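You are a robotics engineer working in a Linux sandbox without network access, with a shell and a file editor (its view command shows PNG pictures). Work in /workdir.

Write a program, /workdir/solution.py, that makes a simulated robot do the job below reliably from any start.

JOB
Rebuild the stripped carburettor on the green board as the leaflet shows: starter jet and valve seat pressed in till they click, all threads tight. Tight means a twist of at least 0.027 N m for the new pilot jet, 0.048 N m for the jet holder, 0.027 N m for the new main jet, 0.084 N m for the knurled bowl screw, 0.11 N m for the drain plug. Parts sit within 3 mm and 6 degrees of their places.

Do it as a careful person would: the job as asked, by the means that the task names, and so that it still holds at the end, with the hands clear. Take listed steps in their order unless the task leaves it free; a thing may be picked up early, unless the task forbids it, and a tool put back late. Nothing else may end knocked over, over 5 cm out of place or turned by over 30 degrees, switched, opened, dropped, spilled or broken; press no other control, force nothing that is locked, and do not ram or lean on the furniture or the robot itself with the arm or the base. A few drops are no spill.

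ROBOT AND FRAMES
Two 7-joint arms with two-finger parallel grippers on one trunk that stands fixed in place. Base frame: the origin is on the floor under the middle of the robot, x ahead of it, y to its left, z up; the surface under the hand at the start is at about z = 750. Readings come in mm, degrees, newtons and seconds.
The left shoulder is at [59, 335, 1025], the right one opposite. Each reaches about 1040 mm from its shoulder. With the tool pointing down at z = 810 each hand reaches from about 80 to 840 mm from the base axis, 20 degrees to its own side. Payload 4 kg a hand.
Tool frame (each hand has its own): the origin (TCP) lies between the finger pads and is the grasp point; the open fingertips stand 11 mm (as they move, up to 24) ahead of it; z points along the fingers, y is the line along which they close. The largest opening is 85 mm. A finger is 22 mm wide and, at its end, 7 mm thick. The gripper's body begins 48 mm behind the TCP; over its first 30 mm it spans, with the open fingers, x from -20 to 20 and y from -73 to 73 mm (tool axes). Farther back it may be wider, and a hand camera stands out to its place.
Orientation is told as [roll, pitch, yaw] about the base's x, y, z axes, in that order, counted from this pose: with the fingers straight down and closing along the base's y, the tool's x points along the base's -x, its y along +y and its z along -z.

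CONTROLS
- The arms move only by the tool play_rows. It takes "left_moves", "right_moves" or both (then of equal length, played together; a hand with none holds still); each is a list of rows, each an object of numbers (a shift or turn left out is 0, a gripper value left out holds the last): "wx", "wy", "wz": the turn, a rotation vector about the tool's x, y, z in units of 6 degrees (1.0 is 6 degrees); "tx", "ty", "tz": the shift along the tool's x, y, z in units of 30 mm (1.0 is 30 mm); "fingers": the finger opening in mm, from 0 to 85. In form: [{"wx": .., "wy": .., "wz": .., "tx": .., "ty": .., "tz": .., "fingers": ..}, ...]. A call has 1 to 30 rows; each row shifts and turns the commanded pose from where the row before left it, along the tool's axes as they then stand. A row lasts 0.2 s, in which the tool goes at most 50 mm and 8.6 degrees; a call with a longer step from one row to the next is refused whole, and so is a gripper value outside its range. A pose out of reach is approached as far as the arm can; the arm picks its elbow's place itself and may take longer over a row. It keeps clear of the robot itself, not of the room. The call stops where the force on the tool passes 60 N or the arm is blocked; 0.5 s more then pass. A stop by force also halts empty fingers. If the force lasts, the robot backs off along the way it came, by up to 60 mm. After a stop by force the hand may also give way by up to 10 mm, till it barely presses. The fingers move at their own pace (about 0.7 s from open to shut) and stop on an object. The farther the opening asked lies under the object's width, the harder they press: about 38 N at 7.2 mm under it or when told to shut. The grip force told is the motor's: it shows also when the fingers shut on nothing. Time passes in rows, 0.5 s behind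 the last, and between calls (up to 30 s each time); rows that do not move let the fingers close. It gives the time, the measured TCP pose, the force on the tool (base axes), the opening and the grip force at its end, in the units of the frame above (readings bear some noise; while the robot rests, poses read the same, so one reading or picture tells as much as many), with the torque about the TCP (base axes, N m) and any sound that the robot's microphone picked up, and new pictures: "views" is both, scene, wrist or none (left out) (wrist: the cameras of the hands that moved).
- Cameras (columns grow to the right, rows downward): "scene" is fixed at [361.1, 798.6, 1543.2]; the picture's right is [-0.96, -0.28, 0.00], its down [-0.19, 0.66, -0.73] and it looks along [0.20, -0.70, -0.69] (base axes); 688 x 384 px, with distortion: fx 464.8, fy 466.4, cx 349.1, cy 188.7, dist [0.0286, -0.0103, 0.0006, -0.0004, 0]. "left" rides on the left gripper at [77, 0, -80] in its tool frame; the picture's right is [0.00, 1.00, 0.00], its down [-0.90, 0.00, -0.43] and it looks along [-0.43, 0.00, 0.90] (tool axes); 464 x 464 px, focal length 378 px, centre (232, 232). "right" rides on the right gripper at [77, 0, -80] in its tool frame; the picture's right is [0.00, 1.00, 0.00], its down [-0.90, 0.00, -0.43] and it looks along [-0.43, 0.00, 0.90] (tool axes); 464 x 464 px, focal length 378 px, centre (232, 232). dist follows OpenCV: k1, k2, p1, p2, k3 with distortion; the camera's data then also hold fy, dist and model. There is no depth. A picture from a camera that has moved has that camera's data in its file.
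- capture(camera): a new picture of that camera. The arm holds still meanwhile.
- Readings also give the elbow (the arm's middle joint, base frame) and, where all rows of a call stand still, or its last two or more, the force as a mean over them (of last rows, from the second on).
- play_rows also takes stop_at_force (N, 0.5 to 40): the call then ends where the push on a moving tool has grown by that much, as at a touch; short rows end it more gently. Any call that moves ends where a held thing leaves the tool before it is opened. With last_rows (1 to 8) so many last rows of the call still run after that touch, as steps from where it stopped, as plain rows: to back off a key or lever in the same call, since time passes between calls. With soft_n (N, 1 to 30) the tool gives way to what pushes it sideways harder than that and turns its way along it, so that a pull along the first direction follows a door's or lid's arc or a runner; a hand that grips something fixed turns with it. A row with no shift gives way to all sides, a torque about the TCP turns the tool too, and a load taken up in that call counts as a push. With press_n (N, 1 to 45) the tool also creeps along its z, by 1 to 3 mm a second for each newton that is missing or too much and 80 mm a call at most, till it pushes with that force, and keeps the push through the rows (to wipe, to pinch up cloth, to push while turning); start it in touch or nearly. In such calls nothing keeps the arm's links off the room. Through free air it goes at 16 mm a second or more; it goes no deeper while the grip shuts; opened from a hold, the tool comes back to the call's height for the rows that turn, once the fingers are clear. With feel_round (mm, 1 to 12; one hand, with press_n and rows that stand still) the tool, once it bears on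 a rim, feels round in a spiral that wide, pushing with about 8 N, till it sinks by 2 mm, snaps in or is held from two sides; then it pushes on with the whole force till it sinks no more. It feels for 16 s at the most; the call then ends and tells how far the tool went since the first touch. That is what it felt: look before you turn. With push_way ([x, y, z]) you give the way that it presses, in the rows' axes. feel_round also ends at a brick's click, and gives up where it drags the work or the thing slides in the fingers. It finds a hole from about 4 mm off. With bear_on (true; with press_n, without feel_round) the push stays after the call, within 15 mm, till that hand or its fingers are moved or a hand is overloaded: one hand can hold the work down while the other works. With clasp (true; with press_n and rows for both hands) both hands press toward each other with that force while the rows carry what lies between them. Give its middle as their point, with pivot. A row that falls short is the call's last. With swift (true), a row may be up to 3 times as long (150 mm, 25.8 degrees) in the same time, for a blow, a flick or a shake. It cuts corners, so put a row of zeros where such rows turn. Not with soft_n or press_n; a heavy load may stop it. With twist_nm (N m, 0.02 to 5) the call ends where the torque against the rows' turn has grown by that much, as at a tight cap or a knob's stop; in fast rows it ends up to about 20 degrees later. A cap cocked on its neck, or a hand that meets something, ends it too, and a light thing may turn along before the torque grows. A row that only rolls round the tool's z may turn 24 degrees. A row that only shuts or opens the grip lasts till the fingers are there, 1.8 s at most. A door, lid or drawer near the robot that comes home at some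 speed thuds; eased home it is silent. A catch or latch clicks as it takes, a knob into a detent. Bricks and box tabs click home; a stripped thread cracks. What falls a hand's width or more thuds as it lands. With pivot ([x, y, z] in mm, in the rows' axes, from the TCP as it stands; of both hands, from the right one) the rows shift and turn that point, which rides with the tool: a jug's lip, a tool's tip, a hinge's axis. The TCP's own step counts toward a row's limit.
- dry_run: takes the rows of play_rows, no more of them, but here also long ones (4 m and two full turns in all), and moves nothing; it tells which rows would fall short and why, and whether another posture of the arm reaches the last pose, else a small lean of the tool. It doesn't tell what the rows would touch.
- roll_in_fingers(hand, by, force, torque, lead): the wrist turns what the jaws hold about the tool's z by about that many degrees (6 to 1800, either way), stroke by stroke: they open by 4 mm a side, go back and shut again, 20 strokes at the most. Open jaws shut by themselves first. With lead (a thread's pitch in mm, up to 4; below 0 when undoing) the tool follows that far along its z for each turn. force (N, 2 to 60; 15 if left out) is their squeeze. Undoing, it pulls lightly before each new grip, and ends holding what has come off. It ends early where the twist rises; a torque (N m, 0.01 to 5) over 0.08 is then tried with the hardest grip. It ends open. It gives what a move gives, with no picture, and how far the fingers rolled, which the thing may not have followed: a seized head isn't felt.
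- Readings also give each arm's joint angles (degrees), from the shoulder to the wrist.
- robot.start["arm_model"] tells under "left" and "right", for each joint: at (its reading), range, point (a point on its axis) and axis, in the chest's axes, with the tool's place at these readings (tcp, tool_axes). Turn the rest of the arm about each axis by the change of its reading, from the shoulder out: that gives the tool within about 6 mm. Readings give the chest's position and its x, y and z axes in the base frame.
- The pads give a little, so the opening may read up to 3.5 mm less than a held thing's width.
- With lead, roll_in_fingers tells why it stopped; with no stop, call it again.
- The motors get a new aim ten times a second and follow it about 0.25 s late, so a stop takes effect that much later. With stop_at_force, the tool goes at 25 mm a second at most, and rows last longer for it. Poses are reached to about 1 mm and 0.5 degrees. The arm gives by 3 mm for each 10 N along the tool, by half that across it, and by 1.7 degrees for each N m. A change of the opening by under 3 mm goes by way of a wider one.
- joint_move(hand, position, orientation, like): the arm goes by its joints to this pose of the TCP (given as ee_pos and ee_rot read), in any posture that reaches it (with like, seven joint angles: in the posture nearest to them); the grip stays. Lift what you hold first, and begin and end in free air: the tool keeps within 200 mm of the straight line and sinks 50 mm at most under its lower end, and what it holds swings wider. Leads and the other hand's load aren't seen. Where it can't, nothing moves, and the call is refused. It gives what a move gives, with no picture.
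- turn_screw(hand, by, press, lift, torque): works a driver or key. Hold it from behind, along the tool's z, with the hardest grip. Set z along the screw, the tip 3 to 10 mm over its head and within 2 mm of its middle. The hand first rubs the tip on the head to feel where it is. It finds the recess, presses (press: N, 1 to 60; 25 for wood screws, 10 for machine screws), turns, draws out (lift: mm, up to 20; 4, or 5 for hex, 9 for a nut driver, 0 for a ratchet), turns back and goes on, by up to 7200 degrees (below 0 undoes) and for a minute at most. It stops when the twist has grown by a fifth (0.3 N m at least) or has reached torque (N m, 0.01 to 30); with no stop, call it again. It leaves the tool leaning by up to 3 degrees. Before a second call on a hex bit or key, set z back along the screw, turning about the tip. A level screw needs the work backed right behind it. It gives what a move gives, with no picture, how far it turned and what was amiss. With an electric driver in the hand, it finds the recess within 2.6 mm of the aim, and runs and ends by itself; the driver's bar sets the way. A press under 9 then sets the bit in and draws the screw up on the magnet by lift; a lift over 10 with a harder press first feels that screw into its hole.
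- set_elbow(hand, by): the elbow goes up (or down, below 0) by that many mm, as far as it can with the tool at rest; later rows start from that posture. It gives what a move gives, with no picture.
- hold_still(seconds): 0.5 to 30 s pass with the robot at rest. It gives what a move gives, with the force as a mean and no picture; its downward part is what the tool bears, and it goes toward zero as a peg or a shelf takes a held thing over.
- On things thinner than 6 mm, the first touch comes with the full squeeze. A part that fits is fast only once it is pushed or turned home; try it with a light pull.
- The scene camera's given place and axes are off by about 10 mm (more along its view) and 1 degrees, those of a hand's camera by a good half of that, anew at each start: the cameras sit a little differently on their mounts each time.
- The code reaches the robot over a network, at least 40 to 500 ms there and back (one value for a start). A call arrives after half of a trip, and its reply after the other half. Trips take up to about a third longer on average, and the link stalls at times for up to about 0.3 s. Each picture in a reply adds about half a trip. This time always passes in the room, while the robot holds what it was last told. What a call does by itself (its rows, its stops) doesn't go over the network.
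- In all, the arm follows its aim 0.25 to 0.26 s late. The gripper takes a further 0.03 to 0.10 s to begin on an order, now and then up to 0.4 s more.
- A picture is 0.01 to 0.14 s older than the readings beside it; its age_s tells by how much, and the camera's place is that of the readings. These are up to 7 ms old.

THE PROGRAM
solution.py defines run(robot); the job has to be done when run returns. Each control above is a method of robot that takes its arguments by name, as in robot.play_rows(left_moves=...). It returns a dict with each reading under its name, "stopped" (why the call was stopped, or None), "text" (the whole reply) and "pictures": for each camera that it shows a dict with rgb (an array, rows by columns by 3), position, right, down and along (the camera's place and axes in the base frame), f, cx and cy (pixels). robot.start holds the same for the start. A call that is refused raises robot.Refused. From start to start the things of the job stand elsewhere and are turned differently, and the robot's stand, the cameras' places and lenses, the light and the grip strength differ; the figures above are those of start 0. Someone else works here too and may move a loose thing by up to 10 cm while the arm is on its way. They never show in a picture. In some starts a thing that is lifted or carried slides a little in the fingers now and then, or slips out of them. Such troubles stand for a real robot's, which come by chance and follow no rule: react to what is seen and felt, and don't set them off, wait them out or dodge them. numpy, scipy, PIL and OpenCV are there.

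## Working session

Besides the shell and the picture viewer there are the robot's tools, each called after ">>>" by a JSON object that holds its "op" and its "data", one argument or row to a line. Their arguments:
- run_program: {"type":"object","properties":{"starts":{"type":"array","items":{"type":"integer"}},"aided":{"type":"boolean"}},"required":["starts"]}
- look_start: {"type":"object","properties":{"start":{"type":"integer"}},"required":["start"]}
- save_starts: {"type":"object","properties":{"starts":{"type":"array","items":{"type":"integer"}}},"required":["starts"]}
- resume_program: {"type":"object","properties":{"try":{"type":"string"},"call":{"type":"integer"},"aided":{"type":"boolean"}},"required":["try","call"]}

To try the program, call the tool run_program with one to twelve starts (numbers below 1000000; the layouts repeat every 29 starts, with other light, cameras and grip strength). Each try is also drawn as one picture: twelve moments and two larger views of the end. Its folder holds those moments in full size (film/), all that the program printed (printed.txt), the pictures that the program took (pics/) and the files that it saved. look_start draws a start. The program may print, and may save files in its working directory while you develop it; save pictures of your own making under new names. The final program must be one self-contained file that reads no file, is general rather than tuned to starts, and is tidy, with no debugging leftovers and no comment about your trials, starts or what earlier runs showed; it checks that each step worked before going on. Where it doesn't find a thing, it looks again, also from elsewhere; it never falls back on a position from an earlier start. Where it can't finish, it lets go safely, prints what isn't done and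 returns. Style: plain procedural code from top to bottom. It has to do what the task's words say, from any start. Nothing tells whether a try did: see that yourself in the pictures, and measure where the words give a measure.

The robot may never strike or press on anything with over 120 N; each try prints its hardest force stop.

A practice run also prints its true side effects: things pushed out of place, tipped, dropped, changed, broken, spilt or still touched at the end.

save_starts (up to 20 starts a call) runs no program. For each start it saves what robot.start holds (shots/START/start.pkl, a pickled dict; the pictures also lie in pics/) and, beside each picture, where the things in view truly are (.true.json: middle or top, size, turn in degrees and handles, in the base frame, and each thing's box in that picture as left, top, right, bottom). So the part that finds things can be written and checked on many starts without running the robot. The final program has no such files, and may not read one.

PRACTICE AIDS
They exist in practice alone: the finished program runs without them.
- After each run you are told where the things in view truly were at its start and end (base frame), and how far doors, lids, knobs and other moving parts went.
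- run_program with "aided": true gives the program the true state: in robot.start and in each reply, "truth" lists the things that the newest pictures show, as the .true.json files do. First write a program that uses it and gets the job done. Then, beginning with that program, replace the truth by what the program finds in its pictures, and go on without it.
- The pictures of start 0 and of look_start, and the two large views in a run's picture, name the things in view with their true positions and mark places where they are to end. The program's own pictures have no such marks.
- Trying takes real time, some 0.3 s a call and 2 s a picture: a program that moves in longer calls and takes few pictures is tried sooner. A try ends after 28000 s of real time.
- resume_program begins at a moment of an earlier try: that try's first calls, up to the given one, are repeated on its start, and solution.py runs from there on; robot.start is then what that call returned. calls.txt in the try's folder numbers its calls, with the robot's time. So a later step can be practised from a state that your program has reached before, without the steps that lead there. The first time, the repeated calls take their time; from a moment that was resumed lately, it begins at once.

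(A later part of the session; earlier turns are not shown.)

```bash
cd /workdir; cat src/80_handle.py
```

```text
# ---------------------------------------------------------------- taking and putting

def advance(hand, way, distance, force=5.0):
    """Go this far along the way, the last of it slowly. Returns whether something was touched."""
    local, quick = tool(hand)[:3, :3].T @ way, int(max(distance - 8, 0) // 3)
    slow = int((distance - 3 * quick) // 1.2) + 1
    return play(hand, [row(3 * local)] * quick + [row((distance - 3 * quick) / slow * local)] * slow, stop_at_force=force)


def rise(hand, height):
    move(hand, leaned(hand, shifted(tool(hand), height * Z)))


def has_hold(hand, name):
    return max(GRIPS[name][0] - 5, 1.5) < opening(hand) < open_width(name) - 3


def see_grip(view, spread, slides=(0,)):
    """Find how the held part sits in the fingers: within the spread of where it was taken, or slid down from there."""
    name, taken = state["held"]["name"], state["held"]["taken"]
    if not has_hold(view["hand"], name):
        raise Trouble("it has slipped out of the fingers")
    local = dict(view, nominal=inverse(view["tool"]) @ view["nominal"], mount=None,
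                 gripper=solids_at(blocks(*finger_blocks(view["gap"])), np.eye(4)))
    pivot = frame(apply(inverse(taken), (fingertip(view["gap"]) - 4) * Z))
    shape, fits = placed(SHAPES[name], inverse(pivot)), []
    for slide in slides:
        start = shifted(taken @ pivot, -slide * view["tool"][2, :3])
        pose, match = fit_pose([local], shape, start, [*spread, 0.4, 2, 0.5], (4, 3, 2, 1.5))
        fits.append((match - 0.04 * (slide > 0), pose @ inverse(pivot)))
    match, pose = max(fits, key=lambda fit: fit[0])
    if match > 0.25:
        straight = size_of(name) < 20 and angle_between(pose[:3, 2], taken[:3, 2]) < 4
        state["held"]["grip"] = frame(pose[:3, 3], taken[:3, :3]) if straight else pose


def take(way):
    """Go down from above the part, grip it and lift it."""
    hand, name, goal = way["hand"], way["name"], way["pick"]
    origin, up = goal @ way["grip"], unit(way["lift"])
    if not advance(hand, -up, 24, 7):
        settle(hand, goal, 0.6)
    elif (tool(hand) - goal)[:3, 3] @ up > 2.5:
        raise Trouble("the fingers met something on their way down")
    set_fingers(hand, 0)
    forget(name, origin)
    if not has_hold(hand, name):
        state["empty"].append(centre(name, origin))
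        raise Trouble("the fingers did not get it")
    view = look(hand)
    grip = shifted(way["grip"], (inverse(view["tool"]) @ goal)[:3, 3] * [1, 0, 1])
    state["held"] = {"name": name, "taken": grip, "grip": grip, "origin": origin}
    see_grip(view, [1, 0.5, 0.3 if abs(goal[2, 2]) > 0.98 else 1.0])
    state["held"]["taken"] = state["held"]["grip"]
    move(hand, shifted(goal, way["lift"]))


def pick_up(name, planner):
    """Find the part and take it by the planner's way. A last look tells whether it was moved in the meantime."""
    doubted = np.zeros((4, 4))
    for _ in range(4):
        pose = find(name)
        way = planner(pose)
        if way is None:
            raise Trouble(f"there is no way to get at the {name}")
        hand, above = way["hand"], shifted(way["pick"], 25 * unit(way["lift"]))
        travel(hand, above, open_width(name))
        settle(hand, above, 0.7)
        merit, _ = refine([look(hand)], name, pose, [1, 1, 0.3, 1, 1, 1], fixtures() + loose_solids(name))
        if merit > 0.3 or np.linalg.norm((pose - doubted)[:3, 3]) < 3:
            take(way)
            return way
        doubted = pose
    raise Trouble(f"the {name} does not stay in its place")


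def release(hand):
    name = state["held"]["name"]
    state["held"] = None
    set_fingers(hand, open_width(name) - 1.5)
    rise(hand, 25)


def put_down(hand, target):
    name, lift = state["held"]["name"], lift_of(state["held"]["name"], target)
    above = leaned(hand, shifted(target @ inverse(state["held"]["grip"]), lift))
    travel(hand, above)
    settle(hand, above, 0.7)
    advance(hand, -unit(lift), np.linalg.norm(lift) + 4)
    pose = target if name in RACKED else tool(hand) @ state["held"]["grip"]
    release(hand)
    state["guesses"].append({"name": name, "pose": pose, "merit": 1.0, "known": RACK_SPREAD if name in RACKED else None})


def let_go():
    """Put back what the hand holds, or open its fingers, and take it up."""
    hand = state["busy"]
    if hand:
        call("hold_still", seconds=1.0)
        if state["held"] and has_hold(hand, state["held"]["name"]):
            put_down(hand, state["held"]["origin"])
        state["held"] = None
        if state["now"][hand + "_grip_force"] > 2:
            set_fingers(hand, opening(hand) + 7)
        move(hand, raised(hand, tool(hand)))


def look_at_body():
    refit_body(look_closely(apply(state["body"], [[0, 0, DECK + 20]]), [], 200))


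def carry_body(way):
    """Take the body by its flange and carry it along the way, just over the board."""
    options = []
    for hand, hold in product(HANDS, spins(frame((DECK - 12 + fingertip(62)) * Z, TOOL_DOWN), 180)):
        poses = [pose @ hold for pose in (state["body"], *way)]
        turns = np.array([wrist_turn(hand, pose) for pose in poses])
        if abs(turns - 180).max() < 166 and abs(np.diff(turns)).max() < 90:
            options.append((max(stretch(hand, pose) for pose in poses), hand, [leaned(hand, pose) for pose in poses]))
    if not options:
        raise Trouble("the wrist cannot turn the body that far")
    _, hand, poses = min(options, key=lambda option: option[0])
    travel(hand, leaned(hand, shifted(poses[0], 40 * Z)), 85)
    move(hand, shifted(poses[0], 15 * Z))
    if advance(hand, -Z, 15, 7):
        raise Trouble("the fingers met something beside the body's flange")
    settle(hand, poses[0], 1.0)
    set_fingers(hand, 0)
    if not 56 < opening(hand) < 66:
        raise Trouble("the fingers did not get the body's flange")
    move(hand, *[shifted(pose, 8 * Z) for pose in poses], poses[-1], step=12)
    set_fingers(hand, 80)
    rise(hand, 45)
    state["body"] = way[-1]
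    look_at_body()


def make_room():
    """Bring the body to where the hands can work on it and get at the parts around it."""
    for _ in range(5):
        if workable(state["body"], 4) and not crowded(state["body"]):
            return
        way, blockers = plan_body_move()
        if way is None:
            return
        for name in blockers:
            relay = pick_up(name, lambda pose: plan_relay(name, pose, way))
            put_down(relay["hand"], relay["target"])
        if not blockers:
            carry_body(way)


def fetch(name):
    """Take the part so that it can be fitted, by way of other spots if it stands badly for that."""
    for _ in range(4):
        way = pick_up(name, lambda pose: plan_fitting(name, pose) or plan_relay(name, pose))
        if on_body(way["target"]):
            return way
        put_down(way["hand"], way["target"])
    raise Trouble("it could not be stood up")


# ---------------------------------------------------------------- fitting

def insert(way):
    """Bring the held part over its place, correct by what the camera shows, and feel it in."""
    hand, name, held = way["hand"], way["name"], state["held"]
    _, mouth, inside, lowest, _ = PLACES[name]
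    spin = (inverse(state["body"] @ home(name)) @ way["target"])[:3, :3]

    def goal(foot, aside=(0, 0)):
        return state["body"] @ home(name, foot) @ frame((*aside, 0), spin) @ inverse(held["grip"])

    travel(hand, leaned(hand, goal(mouth + 20)))
    for attempt, aside in enumerate([(0, 0)] * 4 + [*ring(1.6, sides=4), (0, 0), *ring(3, sides=5)]):
        view = look(hand)
        see_grip(view, [0.3, 0.5, 0.7], (0, 2, 4, 6))
        refit_body([view], solids_at(SHAPES[name], view["tool"] @ held["grip"]))
        move(hand, goal(mouth + 3, aside))
        settle(hand, goal(mouth + 3, aside), 0.4)
        advance(hand, -way_out(name), mouth + 5 - lowest, 12 if name == COLLAR else 5)
        x, y, foot = (inverse(state["body"] @ home(name, 0)) @ tool(hand) @ held["grip"])[:3, 3]
        if foot < inside and (np.hypot(x, y) < 0.9 or inside < mouth - 1 or attempt > 2):
            return
        move(hand, goal(mouth + 6, aside), step=10)
    raise Trouble("it does not go in")


def press_on(name, force):
    """Press on the part's top with the shut fingertips. Returns whether they met it at the right height."""
    top, solids = state["body"] @ home(name) @ frame(corners_of(name)[:, 2].max() * Z), obstacles(name)
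    options = [(cost + abs(x) / 20 + abs(y) / 5 + (hand != state["busy"]), hand, pose)
               for x, y in product((0, -3, 3, -6, 6), (0, -2, 2))
               for hand, (cost, pose) in best_poses([spun @ frame((x, y, fingertip(0) - 0.5), TOOL_DOWN) for spun in spins(top, 15)],
                                                    (0,), solids, 20 * Z).items()]
    if not options:
        raise Trouble(f"there is no room to press on the {name}")
    _, hand, pose = min(options, key=lambda option: option[0])
    travel(hand, shifted(pose, 20 * Z), 0)
    settle(hand, shifted(pose, 9 * Z), 0.6)
    advance(hand, -Z, 10, 3)
    play(hand, [row()] * 8, press_n=force)
    height = tool(hand)[2, 3] - pose[2, 3]
    rise(hand, 25)
    return -2 < height < 3


def press_home(name):
    """Press the part till it has clicked in, and not popped out since."""
    for force in (8, 14, 22):
        down = press_on(name, force)
        if down and state["heard"].rfind("snap") > state["heard"].rfind("pop"):
            return True
    return down


def press_again():
    """A pop tells that a pressed part has come out of its catch. The valve seat can be pressed through its needle."""
    for _ in range(3):
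        if "pop" in state["heard"] and "twin float" not in state["fitted"]:
            state["heard"] = ""
            for name in (name for name in PRESSED if name in state["fitted"]):
                press_on("float needle" if name == "valve seat" and "float needle" in state["fitted"] else name, 12)
    if "pop" in state["heard"]:
        print("A pressed part may have come out of its catch.")


def stroke(hand, name, sweep, pivot, twist):
    """Shut the fingers and turn the part, following its thread. Returns the degrees turned and whether the twist rose."""
    count, before = int(np.ceil(sweep / (8 if pivot else 23.5))), present_wrist_turn(hand)
    rows = [row(THREADS[name][0] * sweep / 360 / count * Z, sweep / count * Z)] * count
    options = {key: value for key, value in (("pivot", pivot), ("twist_nm", twist)) if value}
    stopped = play(hand, [row(fingers=0)] + rows, **options)
    return before - present_wrist_turn(hand), stopped


def turning_pose(hand, name, foot):
    """The tool's pose for turning the part: midway through a short stroke, or at the start of a long one."""
    axis, offset = state["body"] @ home(name, foot), GRIPS[name][2]
    poses = [spun @ upright_hold(name, 0, side) for spun, side in zip(spins(axis, 180), (offset, -offset))] if offset else [
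        spun @ upright_hold(name, 0, 0) for spun in spins(axis, 5)]
    return min(poses, key=lambda pose: abs(wrist_turn(hand, pose) - (180 if offset else 340)))


def screw_home(name):
    """Turn the part stroke by stroke. Returns whether it is tight: the twist has stopped strokes in a row early."""
    final, (pitch, degrees, twist), offset = PLACES[name][-1], THREADS[name], GRIPS[name][2]
    hand, early, gap = state["busy"], 0, open_width(name) - 1
    if state["held"]:
        pivot, state["held"] = [*map(float, state["held"]["grip"][:2, 3]), 0.0], None
        state["turned"], _ = stroke(hand, name, min(24 if offset else 230, present_wrist_turn(hand) - 12), pivot, None)
    else:
        hand = min(HANDS, key=lambda other: stretch(other, turning_pose(other, name, final)) > ARM_REACH - 4 or 0.5 * (other != hand))
        travel(hand, leaned(hand, shifted(turning_pose(hand, name, final), 25 * Z)), gap)
        move(hand, turning_pose(hand, name, final + 5))
    tight, most = False, max(state["turned"], degrees) + 900
    while not tight and state["turned"] < most:
        to_go = degrees - state["turned"]
        pose, axis = turning_pose(hand, name, final + max(pitch * to_go / 360 - 0.5, 0.4)), (state["body"] @ home(name))[:3, 3]
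        limit = twist if to_go > -300 else 0.75 * twist
        if offset:
            move(hand, pose, turned(pose, 33 * Z, axis), first=[row(fingers=gap)])
            settle(hand, turned(pose, 33 * Z, axis), 0.8)
            pivot = [*map(float, apply(inverse(pose), axis)[:2]), 0.0]
            done, stopped = stroke(hand, name, 66, pivot, limit if to_go < 350 else None)
        else:
            back = 60 * max((345 - present_wrist_turn(hand)) // 60, 0)
            lean = turn_of(tool(hand)[:3, :3].T @ pointing_down(yaw_of(tool(hand))))
            count = int(np.ceil(back / 23.5))
            play(hand, [row(fingers=gap), row(apply(inverse(tool(hand)), pose[:3, 3]), lean)]
                 + [row(rotation=-back / max(count, 1) * Z)] * count)
            done, stopped = stroke(hand, name, min(300, present_wrist_turn(hand) - 12), None, limit)
        if opening(hand) < GRIPS[name][0] / 2:
            break
        state["turned"] += done
        early = (early + 1 if done < 50 else 1) if stopped else 0
        tight = early >= (2 if to_go - done < 100 else 5)
    set_fingers(hand, gap)
    rise(hand, 25)
    return tight


def see_fitted(name):
    """Look at the part's place. Returns the merit of the best fit there and that pose."""
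    final, large = PLACES[name][-1], size_of(name) > 24 and name not in SCREWS
    top = apply(state["body"] @ home(name), corners_of(name)[:, 2].max() * Z)
    hiding = [] if large else fixtures()
    state["fitted"][name] = home(name)
    try:
        views = look_closely(top[None], hiding, 200 if large else 165)
    finally:
        del state["fitted"][name]
    refit_body(views, solids_at(SHAPES[name], state["body"] @ home(name)))
    spread = [1.5, 1.5, 1.5, 3, 3, 3] if large else [0.5, 0.5, 1.5, 1, 1, 15]
    tries = [spun for higher in (0, 2.5, 5) for spun in spins(state["body"] @ home(name, final + higher), 20)
             [:3 if SYMMETRY.get(name) == 60 else 1]]
    return max((refine(views, name, pose, spread, solids_at(assembly(), state["body"])) for pose in tries), key=lambda fit: fit[0])


def fit_part(name):
    """Fit the part and check it. Returns whether it is home."""
    there, state["heard"] = False, ""
    for _ in range(5):
        try:
            if not there:
                insert(fetch(name))
                there, state["turned"] = True, 0.0
                if name in SCREWS or name not in THREADS:
                    release(state["busy"])
            firm = press_home(name) if name in PRESSED else screw_home(name) if name in THREADS else True
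            merit, pose = see_fitted(name)
            miss = inverse(state["body"] @ home(name)) @ pose
            if firm and merit > 0.2 and np.linalg.norm(miss[:3, 3]) < 2.5 and angle_between(miss[:3, 2], Z) < 5:
                state["fitted"][name] = home(name) @ frame(miss[:3, 3] * [1, 1, 0], turn(yaw_of(miss) * Z))
                press_again()
                return True
            there = merit > 0.2 and (name in THREADS or name in PRESSED)
            if merit > 0.2 and not there:
                state["guesses"].append({"name": name, "pose": pose, "merit": 1.0, "known": [1, 1, 1, 3, 3, 3]})
            print(f"The {name} is not home yet.")
        except Trouble as trouble:
            print(f"Trouble with the {name}: {trouble}.")
            recover()
            if name in state["fitted"]:
                return True
    return False


def recover():
    let_go()
    try:
        look_at_body()
    except Trouble:
        find_body()
    make_room()


def run(robot):
    begin(robot)
    try:
        state["board"] = board_from_colour([make_view(robot.start["pictures"][hand], hand, tool(hand), opening(hand))
                                            for hand in HANDS])
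        park("right")
        state["busy"] = "left"
        views = find_body()
        state["guesses"] = [{"name": name, "pose": state["board"] @ pose, "merit": 1.0, "known": RACK_SPREAD}
                            for name, pose in RACKED.items()]
        search(views, [name for name in SIGHTING if name not in RACKED], fixtures() + loose_solids())
        try:
            make_room()
        except Trouble as trouble:
            print(f"Trouble while making room: {trouble}.")
            recover()
        for name in PLACES:
            if not fit_part(name):
                break
    except Trouble as trouble:
        print(f"Giving up: {trouble}.")
    try:
        let_go()
        if state["busy"]:
            park(state["busy"])
    except Trouble as trouble:
        print(f"The hand could not be taken aside: {trouble}.")
    print("Not fitted: " + ", ".join(unfitted()) + "." if unfitted() else "The carburettor is rebuilt.")
```

```bash
cd /workdir; cat src/20_shapes.py src/25_models.py src/40_world.py
```

```text
# ---------------------------------------------------------------- shapes
# A shape is a set of convex solids, with points along every edge that a picture can show.

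def ring(diameter, x=0.0, y=0.0, sides=24):
    a = np.arange(sides) * 2 * np.pi / sides
    return np.c_[x + diameter / 2 * np.cos(a), y + diameter / 2 * np.sin(a)]


def hexagon(across_flats):
    return ring(across_flats / np.cos(np.pi / 6), sides=6)


def rectangle(x0, x1, y0, y1, radius=0.0):
    corners = [(x1 - radius, y1 - radius), (x0 + radius, y1 - radius),
               (x0 + radius, y0 + radius), (x1 - radius, y0 + radius)]
    if not radius:
        return np.array(corners, float)
    return np.array([(x + radius * np.cos(a), y + radius * np.sin(a)) for i, (x, y) in enumerate(corners)
                     for a in (i + np.linspace(0, 1, 4)) * np.pi / 2])


def convex(planes, corners):
    middle = (corners.min(0) + corners.max(0)) / 2
    return {"planes": planes, "corners": corners, "ball": np.r_[middle, np.linalg.norm(corners - middle, axis=1).max()]}


def edge(a, b, normal_1, normal_2, sharp, spacing):
    """Rows of: point, tangent, the normals of both faces, sharpness, length stood for."""
    length = np.linalg.norm(b - a)
    count = int(np.ceil(length / spacing))
    points = a + (np.arange(count)[:, None] + 0.5) / count * (b - a)
    return np.c_[points, np.tile(np.r_[(b - a) / length, normal_1, normal_2, sharp, length / count], (count, 1))]


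def mark(outline, z, normal=Z, spacing=2.0):
    """A closed line on a flat face, such as the mouth of a hole."""
    corners = np.c_[outline, np.full(len(outline), z)]
    lines = [edge(a, b, normal, normal, 1, spacing) for a, b in zip(corners, np.roll(corners, -1, 0))]
    return {"edges": np.vstack(lines), "solids": []}


def prism(outline, z0, z1, spacing=1.5, sharp=True):
    low = np.c_[outline, np.full(len(outline), z0)]
    ahead, rise = np.roll(low, -1, 0), (z1 - z0) * Z
    normals = np.array([unit(np.cross(b - a, Z)) for a, b in zip(low, ahead)])
    lines = []
    for a, b, normal, before in zip(low, ahead, normals, np.roll(normals, 1, 0)):
        lines += [edge(a, b, normal, -Z, sharp, spacing), edge(a + rise, b + rise, normal, Z, sharp, spacing),
                  edge(a, a + rise, normal, before, sharp and normal @ before < 0.4, spacing)]
    planes = np.vstack([np.c_[normals, (normals * low).sum(1)], [0, 0, 1, z1], [0, 0, -1, -z0]])
    return {"edges": np.vstack(lines), "solids": [convex(planes, np.vstack([low, low + rise]))]}


def box(x0, x1, y0, y1, z0, z1, spacing=3.0):
    return prism(rectangle(x0, x1, min(y0, y1), max(y0, y1)), z0, z1, spacing)


def rounded_box(x0, x1, y0, y1, z0, z1, radius):
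    """A box with rounded edges, of which pictures show only the outline."""
    low, high = np.array([x0, min(y0, y1), z0]) + radius, np.array([x1, max(y0, y1), z1]) - radius
    eighth = [unit(v) for v in ((1, 0, 0), (0, 1, 0), (0, 0, 1), (1, 1, 0), (1, 0, 1), (0, 1, 1), (1, 1, 1))]
    corners = np.array([np.where(np.array(signs) > 0, high, low) + radius * v * signs
                        for signs in product((-1, 1), repeat=3) for v in eighth])
    hull = ConvexHull(corners)
    normals = hull.equations[:, :3]
    lines = [edge(*corners[np.delete(face, k)], normals[i], normals[j], 0, 2.0)
             for i, face in enumerate(hull.simplices) for k, j in enumerate(hull.neighbors[i])
             if i < j and normals[i] @ normals[j] < 0.9999]
    planes = np.unique(np.round(hull.equations * [1, 1, 1, -1], 5), axis=0)
    return {"edges": np.vstack(lines), "solids": [convex(planes, corners)]}


def joined(*shapes):
    return {"edges": np.vstack([s["edges"] for s in shapes]), "solids": [b for s in shapes for b in s["solids"]]}


def unlined(shape):
    """The shape as something that only hides and obstructs."""
    return {"edges": shape["edges"][:0], "solids": shape["solids"]}


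def solids_at(shape, pose):
    solids = []
    for solid in shape["solids"]:
        normals = solid["planes"][:, :3] @ pose[:3, :3].T
        planes = np.c_[normals, solid["planes"][:, 3] + normals @ pose[:3, 3]]
        solids.append(convex(planes, apply(pose, solid["corners"])))
    return solids


def placed(shape, pose):
    edges = shape["edges"].copy()
    edges[:, :3] = apply(pose, edges[:, :3])
    edges[:, 3:12] = (edges[:, 3:12].reshape(-1, 3) @ pose[:3, :3].T).reshape(-1, 9)
    return {"edges": edges, "solids": solids_at(shape, pose)}


def near_line(solids, start, end, distance):
    """Those solids that may come within this distance of the line."""
    balls, way = np.array([solid["ball"] for solid in solids]).reshape(-1, 4), end - start
    along = np.clip((balls[:, :3] - start) @ way / (way @ way + 1e-9), 0, 1)
    apart = np.linalg.norm(balls[:, :3] - start - along[:, None] * way, axis=1) - balls[:, 3]
    return [solids[i] for i in np.nonzero(apart < distance)[0]]


def hidden(points, eye, solids, margin=-0.2):
    """Which points have a solid between themselves and the eye."""
    result = np.zeros(len(points), bool)
    if not len(points) or not solids:
        return result
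    middle = points.mean(0)
    for solid in near_line(solids, middle, eye, np.linalg.norm(points - middle, axis=1).max() + abs(margin)):
        normals, offsets = solid["planes"][:, :3], solid["planes"][:, 3:] + margin
        outside = normals @ points.T - offsets
        rate = (normals @ eye)[:, None] - offsets - outside + 1e-9
        crossing = -outside / rate
        result |= np.where(rate < 0, crossing, 0).max(0).clip(0) < np.where(rate > 0, crossing, 1).min(0).clip(None, 1)
    return result


def finger_blocks(gap):
    """The fingers and their links in the tool frame, at this opening: x, y and z ranges."""
    tip, half = fingertip(gap), gap / 2
    return [block for s in (-1, 1) for block in (
        (-11, 11, s * half, s * (half + 7), tip - 38, tip),
        (-8, 8, s * half, s * (half + 10.5), tip - 12, tip - 5.5),
        (-8, 8, s * half, s * (half + 13), tip - 40, tip - 11),
        (-19.5, 19.5, s * half, s * (half + 16), -50, tip - 38),
        (-14, 14, s * half, s * (half * 0.75 + 42), -50, tip - 44))]


def block_solid(x0, x1, y0, y1, z0, z1):
    low, high = np.array([x0, min(y0, y1), z0], float), np.array([x1, max(y0, y1), z1], float)
    corners = np.array([[x, y, z] for x in (x0, x1) for y in (y0, y1) for z in (z0, z1)], float)
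    return convex(np.r_[np.c_[np.eye(3), high], np.c_[-np.eye(3), -low]], corners)


def blocks(*ranges):
    """Boxes that only hide and obstruct."""
    return {"edges": np.zeros((0, 14)), "solids": [block_solid(*r) for r in ranges]}


Z_TO_X = frame(rotation=turn(90 * Y))
FINGER_STRIP = placed(mark(rectangle(0, 34.35, -2.63, 2.63), 0.0, spacing=1.0), Z_TO_X)


def turned_part(*sections, bore=0.0):
    """A part made of (outline, top) sections stacked from its foot, with a hole in its top."""
    tops = [0.0] + [top for _, top in sections]
    pieces = [prism(outline, z0, z1, 0.8) for (outline, z1), z0 in zip(sections, tops)]
    return joined(*pieces, *([mark(ring(bore), tops[-1], spacing=0.8)] if bore else []))


# ---------------------------------------------------------------- the carburettor and its parts
# The body's frame lies under its stand, x toward the intake. A part's frame lies at its foot.

DECK = 103.2
BARREL_Z = 76.5


def boss(x, y, diameter, bottom, top, bore):
    return joined(prism(ring(diameter, x, y), bottom, top), mark(ring(bore, x, y), top, spacing=1.5))


def tube(diameter, x0, x1):
    return placed(prism(ring(diameter), x0, x1, 3.0), shifted(Z_TO_X, BARREL_Z * Z))


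STAND = box(-60, 60, -55, 55, 0, 11.5, 6)
BODY = joined(
    boss(5, 0, 15, DECK, DECK + 16, 7.4), boss(-15, 0, 14, DECK, DECK + 10, 8.8),
    boss(22, 0, 9, DECK, DECK + 8, 5), boss(-22, -19, 9, DECK, DECK + 8, 5),
    *[boss(s * 46.3, 0, 10.2, 95, DECK + 1.7, 5) for s in (-1, 1)],
    *[box(-8, 26, s * 14.2, s * 17.9, DECK, DECK + 5) for s in (-1, 1)],
    *[box(-33.7, -24.6, s * 7.5, s * 10.5, DECK, DECK + 32) for s in (-1, 1)],
    mark(rectangle(-34.6, 34.6, -23.6, 23.6, 4), DECK + 5, spacing=3),
    prism(rectangle(-42.1, 42.1, -31, 31, 9), DECK - 6, DECK, 3.0),
    tube(33.3, 53.3, 67.3), tube(40.4, 50.3, 53.3), tube(44.7, -54.2, -40), STAND,
    unlined(tube(34, -40, 50)), unlined(prism(ring(46), 10, 70)))

SHAPES = {
    "starter jet": turned_part((ring(4), 6.5), (ring(6), 21), bore=2.3),
    "pilot jet": turned_part((ring(4.4), 6), (ring(7.2), 15.4)),
    "valve seat": turned_part((ring(8.6), 4.5), (ring(11), 14), bore=5.5),
    "jet holder": turned_part((ring(5.8), 7), (hexagon(10), 19), bore=4.5),
    "main jet": turned_part((ring(3.9), 4.5), (hexagon(8), 12), bore=2),
    "float needle": turned_part((ring(3.5), 3), (ring(4.9), 14), (ring(2.4), 16)),
    "jet baffle": turned_part((ring(17.4), 13), bore=12.5),
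    "drain plug": turned_part((ring(9), 6.5), (ring(16.5), 8), (hexagon(13.7), 18)),
    **dict.fromkeys(("first screw", "second screw"), turned_part((ring(4.3), 11), (ring(3.8), 48), (ring(12.7), 59))),
    "copper washer": turned_part((ring(17), 2), bore=10.8),
    "twin float": joined(
        *[rounded_box(-11, 30.7, s * 10, s * 22.5, 0, 21.2, 4) for s in (-1, 1)],
        box(-15.85, -7.7, -16.2, 16.2, 21.6, 22.4, 1.0), box(-30.5, -15.85, -6.6, 6.6, 21.6, 22.4, 1.0),
        placed(prism(ring(2.8, sides=12), -12.1, 12.1, 1.0, False), frame((-28.9, 0, 23.4), turn(90 * X)))),
    "gasket": joined(
        mark(rectangle(-41, 41, -29.75, 29.75, 8), 2), mark(rectangle(-37, 37, -26, 26, 4), 2),
        blocks(*[(-37, 37, s * 26, s * 29.75, 0, 2) for s in (-1, 1)], (37, 41, -26, 26, 0, 2), (-41, -37, -26, 26, 0, 2))),
    "float bowl": joined(
        prism(rectangle(-40.2, 40.2, -29.2, 29.2, 7.75), 0, 36.3, 3), boss(0, 0, 23.1, 39, 46.4, 19.4),
        mark(rectangle(-37.65, 37.65, -26.65, 26.65, 6), 39, spacing=3), blocks((-36, 36, -25, 25, 36, 39)),
        *[boss(s * 46.5, 0, 10, 0, 38, 5.5) for s in (-1, 1)]),
    "intake collar": joined(prism(ring(49.5, sides=36), -7, 7), mark(ring(37, sides=36), 7),
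                            mark(ring(37, sides=36), -7, -Z)),
}

# The board's frame lies in the middle of its top, x away from the robot.
SLAB = box(-125, 125, -300, 300, -12, 0, 6)
RACKS = joined(
    box(-70.3, -49.7, 101, 263.5, 0, 7, 4), box(10, 30.2, 191.2, 263.5, 0, 6, 4), box(75.2, 95.2, -281, -208.2, 0, 48, 4),
    box(3, 27, -281.8, -254, 0, 8, 4), box(2, 28, -226, -218, 0, 9, 4),
    blocks((-55, -47, -261, -228, 0, 4), (-93, -85, -261, -228, 0, 4), (38, 93, -104, -98.5, 0, 9), (38, 93, -181.5, -175.5, 0, 9)))
BOARD = joined(SLAB, RACKS)
SURROUNDINGS = joined(
    blocks((-174, 600, -1200, 1200, -60, -12), (142, 600, -420, 160, -12, 35), (55, 400, -1000, -425, -12, 150)),
    unlined(placed(prism(np.array([(140, -12), (340, -12), (340, 262)]), -590, -150, 500), frame(rotation=turn(90 * X)))))
LYING = turn(-90 * Y)
RACKED = {
    "gasket": frame((65, -140, 9), turn(90 * Z)), "copper washer": frame((15, -222, 9)),
    "first screw": frame((85, -222, 2)), "second screw": frame((85, -267, 2)),
    "intake collar": frame((-69, -245, 25), turn(90 * Z) @ LYING)}
RACK_SPREAD = [2, 2, 0.3, 0.5, 0.5, 3]
SYMMETRY = {"jet holder": 60, "main jet": 60, "drain plug": 60, "twin float": 360, "float bowl": 180, "gasket": 180}
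LARGE = ("float bowl", "twin float")
BRASS = ("starter jet", "pilot jet", "valve seat", "jet holder", "main jet")
SCREWS = ("first screw", "second screw")
COLLAR = "intake collar"
# How a loose part stands out in the survey: at which heights, how wide, how far off its middle, among how many spots.
SIGHTING = {"float bowl": ((34, 40, 46), 18, 12, 14), "twin float": ((8, 14, 20), 40, 30, 14),
            **dict.fromkeys(("jet baffle", "drain plug"), ((8, 13, 18), 22, 8, 35)),
            **dict.fromkeys(BRASS, ((4, 8, 12), 10, 5, 30)),
            **dict.fromkeys(SCREWS, ((4, 8, 12), 10, 30, 30)),
            "float needle": ((4, 8, 12), 10, 4, 100), "copper washer": ((1,), 20, 8, 35),
            "gasket": ((1,), 12, 50, 30), COLLAR: ((8, 14, 20), 40, 30, 14)}

# In the leaflet's order. The part's axis in the body's frame, then the height of its foot over the deck (for the collar:
# along the intake): where it first meets something, from where on it is in, how far the fingers take it, and when home.
PLACES = {
    "starter jet": ((-22, -19), 8, 5, 1.8, 1.8),
    "pilot jet": ((22, 0), 8, 9.4, 7, 2.8),
    "valve seat": ((-15, 0), 10, 8.6, 7.2, 5.3),
    "jet holder": ((5, 0), 16, 15.2, 13, 8.3),
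    "main jet": ((5, 0), 28, 29.5, 27, 22.9),
    "float needle": ((-15, 0), 19.3, 15.7, 14, 10.1),
    "jet baffle": ((5, 0), 35, 20, 17.5, 16.2),
    "twin float": ((-1.1, 0), 27, 8.5, 5.9, 5.9),
    "gasket": ((0, 0), 35, 8, 3, 0),
    "float bowl": ((0, 0), 36, 4.7, 2.5, 2.5),
    "first screw": ((46.4, 0), 41, 36, 29, -4.4),
    "second screw": ((-46.4, 0), 41, 36, 29, -4.4),
    "copper washer": ((0, 0), 50.5, 52.5, 50, 47.5),
    "drain plug": ((0, 0), 49.5, 49.2, 47, 42.8),
    COLLAR: ((0, 0), 74.3, 66, 59.8, 60.2)}
# The width between the fingers, the fingertips' place in the part's frame, and how far the fingers keep to one side.
GRIPS = {
    "starter jet": (6, 12 * Z, 6), "pilot jet": (7.2, 8.5 * Z, 6), "valve seat": (11, 9.5 * Z, 6),
    "jet holder": (10, 14 * Z, 0), "main jet": (8, 6.3 * Z, 0), "float needle": (4.9, 9 * Z, 2.2),
    "jet baffle": (17.4, 6 * Z, 0), "twin float": (45, 8 * X + 8 * Z, 0), "gasket": (59.5, -2.5 * Z, 0),
    "float bowl": (58.4, 20 * Z, 0), **dict.fromkeys(SCREWS, (12.7, 50 * Z, 0)), "copper washer": (17, -1.3 * Z, 0),
    "drain plug": (13.7, 10.5 * Z, 0), COLLAR: (49.5, 0 * Z, 0)}
PRESSED = ("starter jet", "valve seat")
# The pitch, the degrees from the first thread to the seat, and the twist to tighten with.
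THREADS = {"pilot jet": (0.7, 2200, 0.05), "jet holder": (0.75, 2160, 0.09), "main jet": (0.7, 2170, 0.075),
           **dict.fromkeys(SCREWS, (0.7, 2235, 0.115)), "drain plug": (1.0, 1800, 0.16)}


# ---------------------------------------------------------------- room for the gripper

def gripper_blocks(gap):
    """The whole hand in the tool frame: fingers, body, wrist, camera and its housing."""
    return finger_blocks(gap) + [(-20, 20, -73, 73, -78, -48), (-46, 46, -46, 46, -300, -78),
                                 (60, 100, -20, 20, -112, -70), (0, 78, -46, 46, -190, -150)]


def separation(solid, others):
    """How far a convex solid stands from the nearest of the others, at the least; below 0 they overlap."""
    def beyond(a, b):
        return ((b["corners"] @ a["planes"][:, :3].T).min(0) - a["planes"][:, 3]).max()

    return min((max(beyond(solid, other), beyond(other, solid)) for other in others), default=np.inf)


def clearance(pose, gap, solids):
    """How far the hand stands from the nearest of the solids, at the least."""
    corners = np.array([block_solid(*block)["corners"] for block in gripper_blocks(gap)])
    low, high, placed_corners = corners.min(1), corners.max(1), apply(pose, corners)
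    to_tool, least = inverse(pose), np.inf
    for solid in solids:
        local = apply(to_tool, solid["corners"])
        apart = np.maximum(local.min(0) - high, low - local.max(0)).max(1)
        if apart.min() < least:
            planes = solid["planes"]
            apart = np.maximum(apart, ((placed_corners @ planes[:, :3].T).min(1) - planes[:, 3]).max(1))
            least = min(least, apart.min())
    return float(least)


def aimed(hand, point, yaw, distance, lean=0.0):
    """The tool pose from which the hand's camera looks at the point."""
    axes = pointing_down(yaw, lean)
    return leaned(hand, frame(point - axes @ (CAMERA_PLACE + distance * CAMERA_AXES[:, 2]), axes), point)
```

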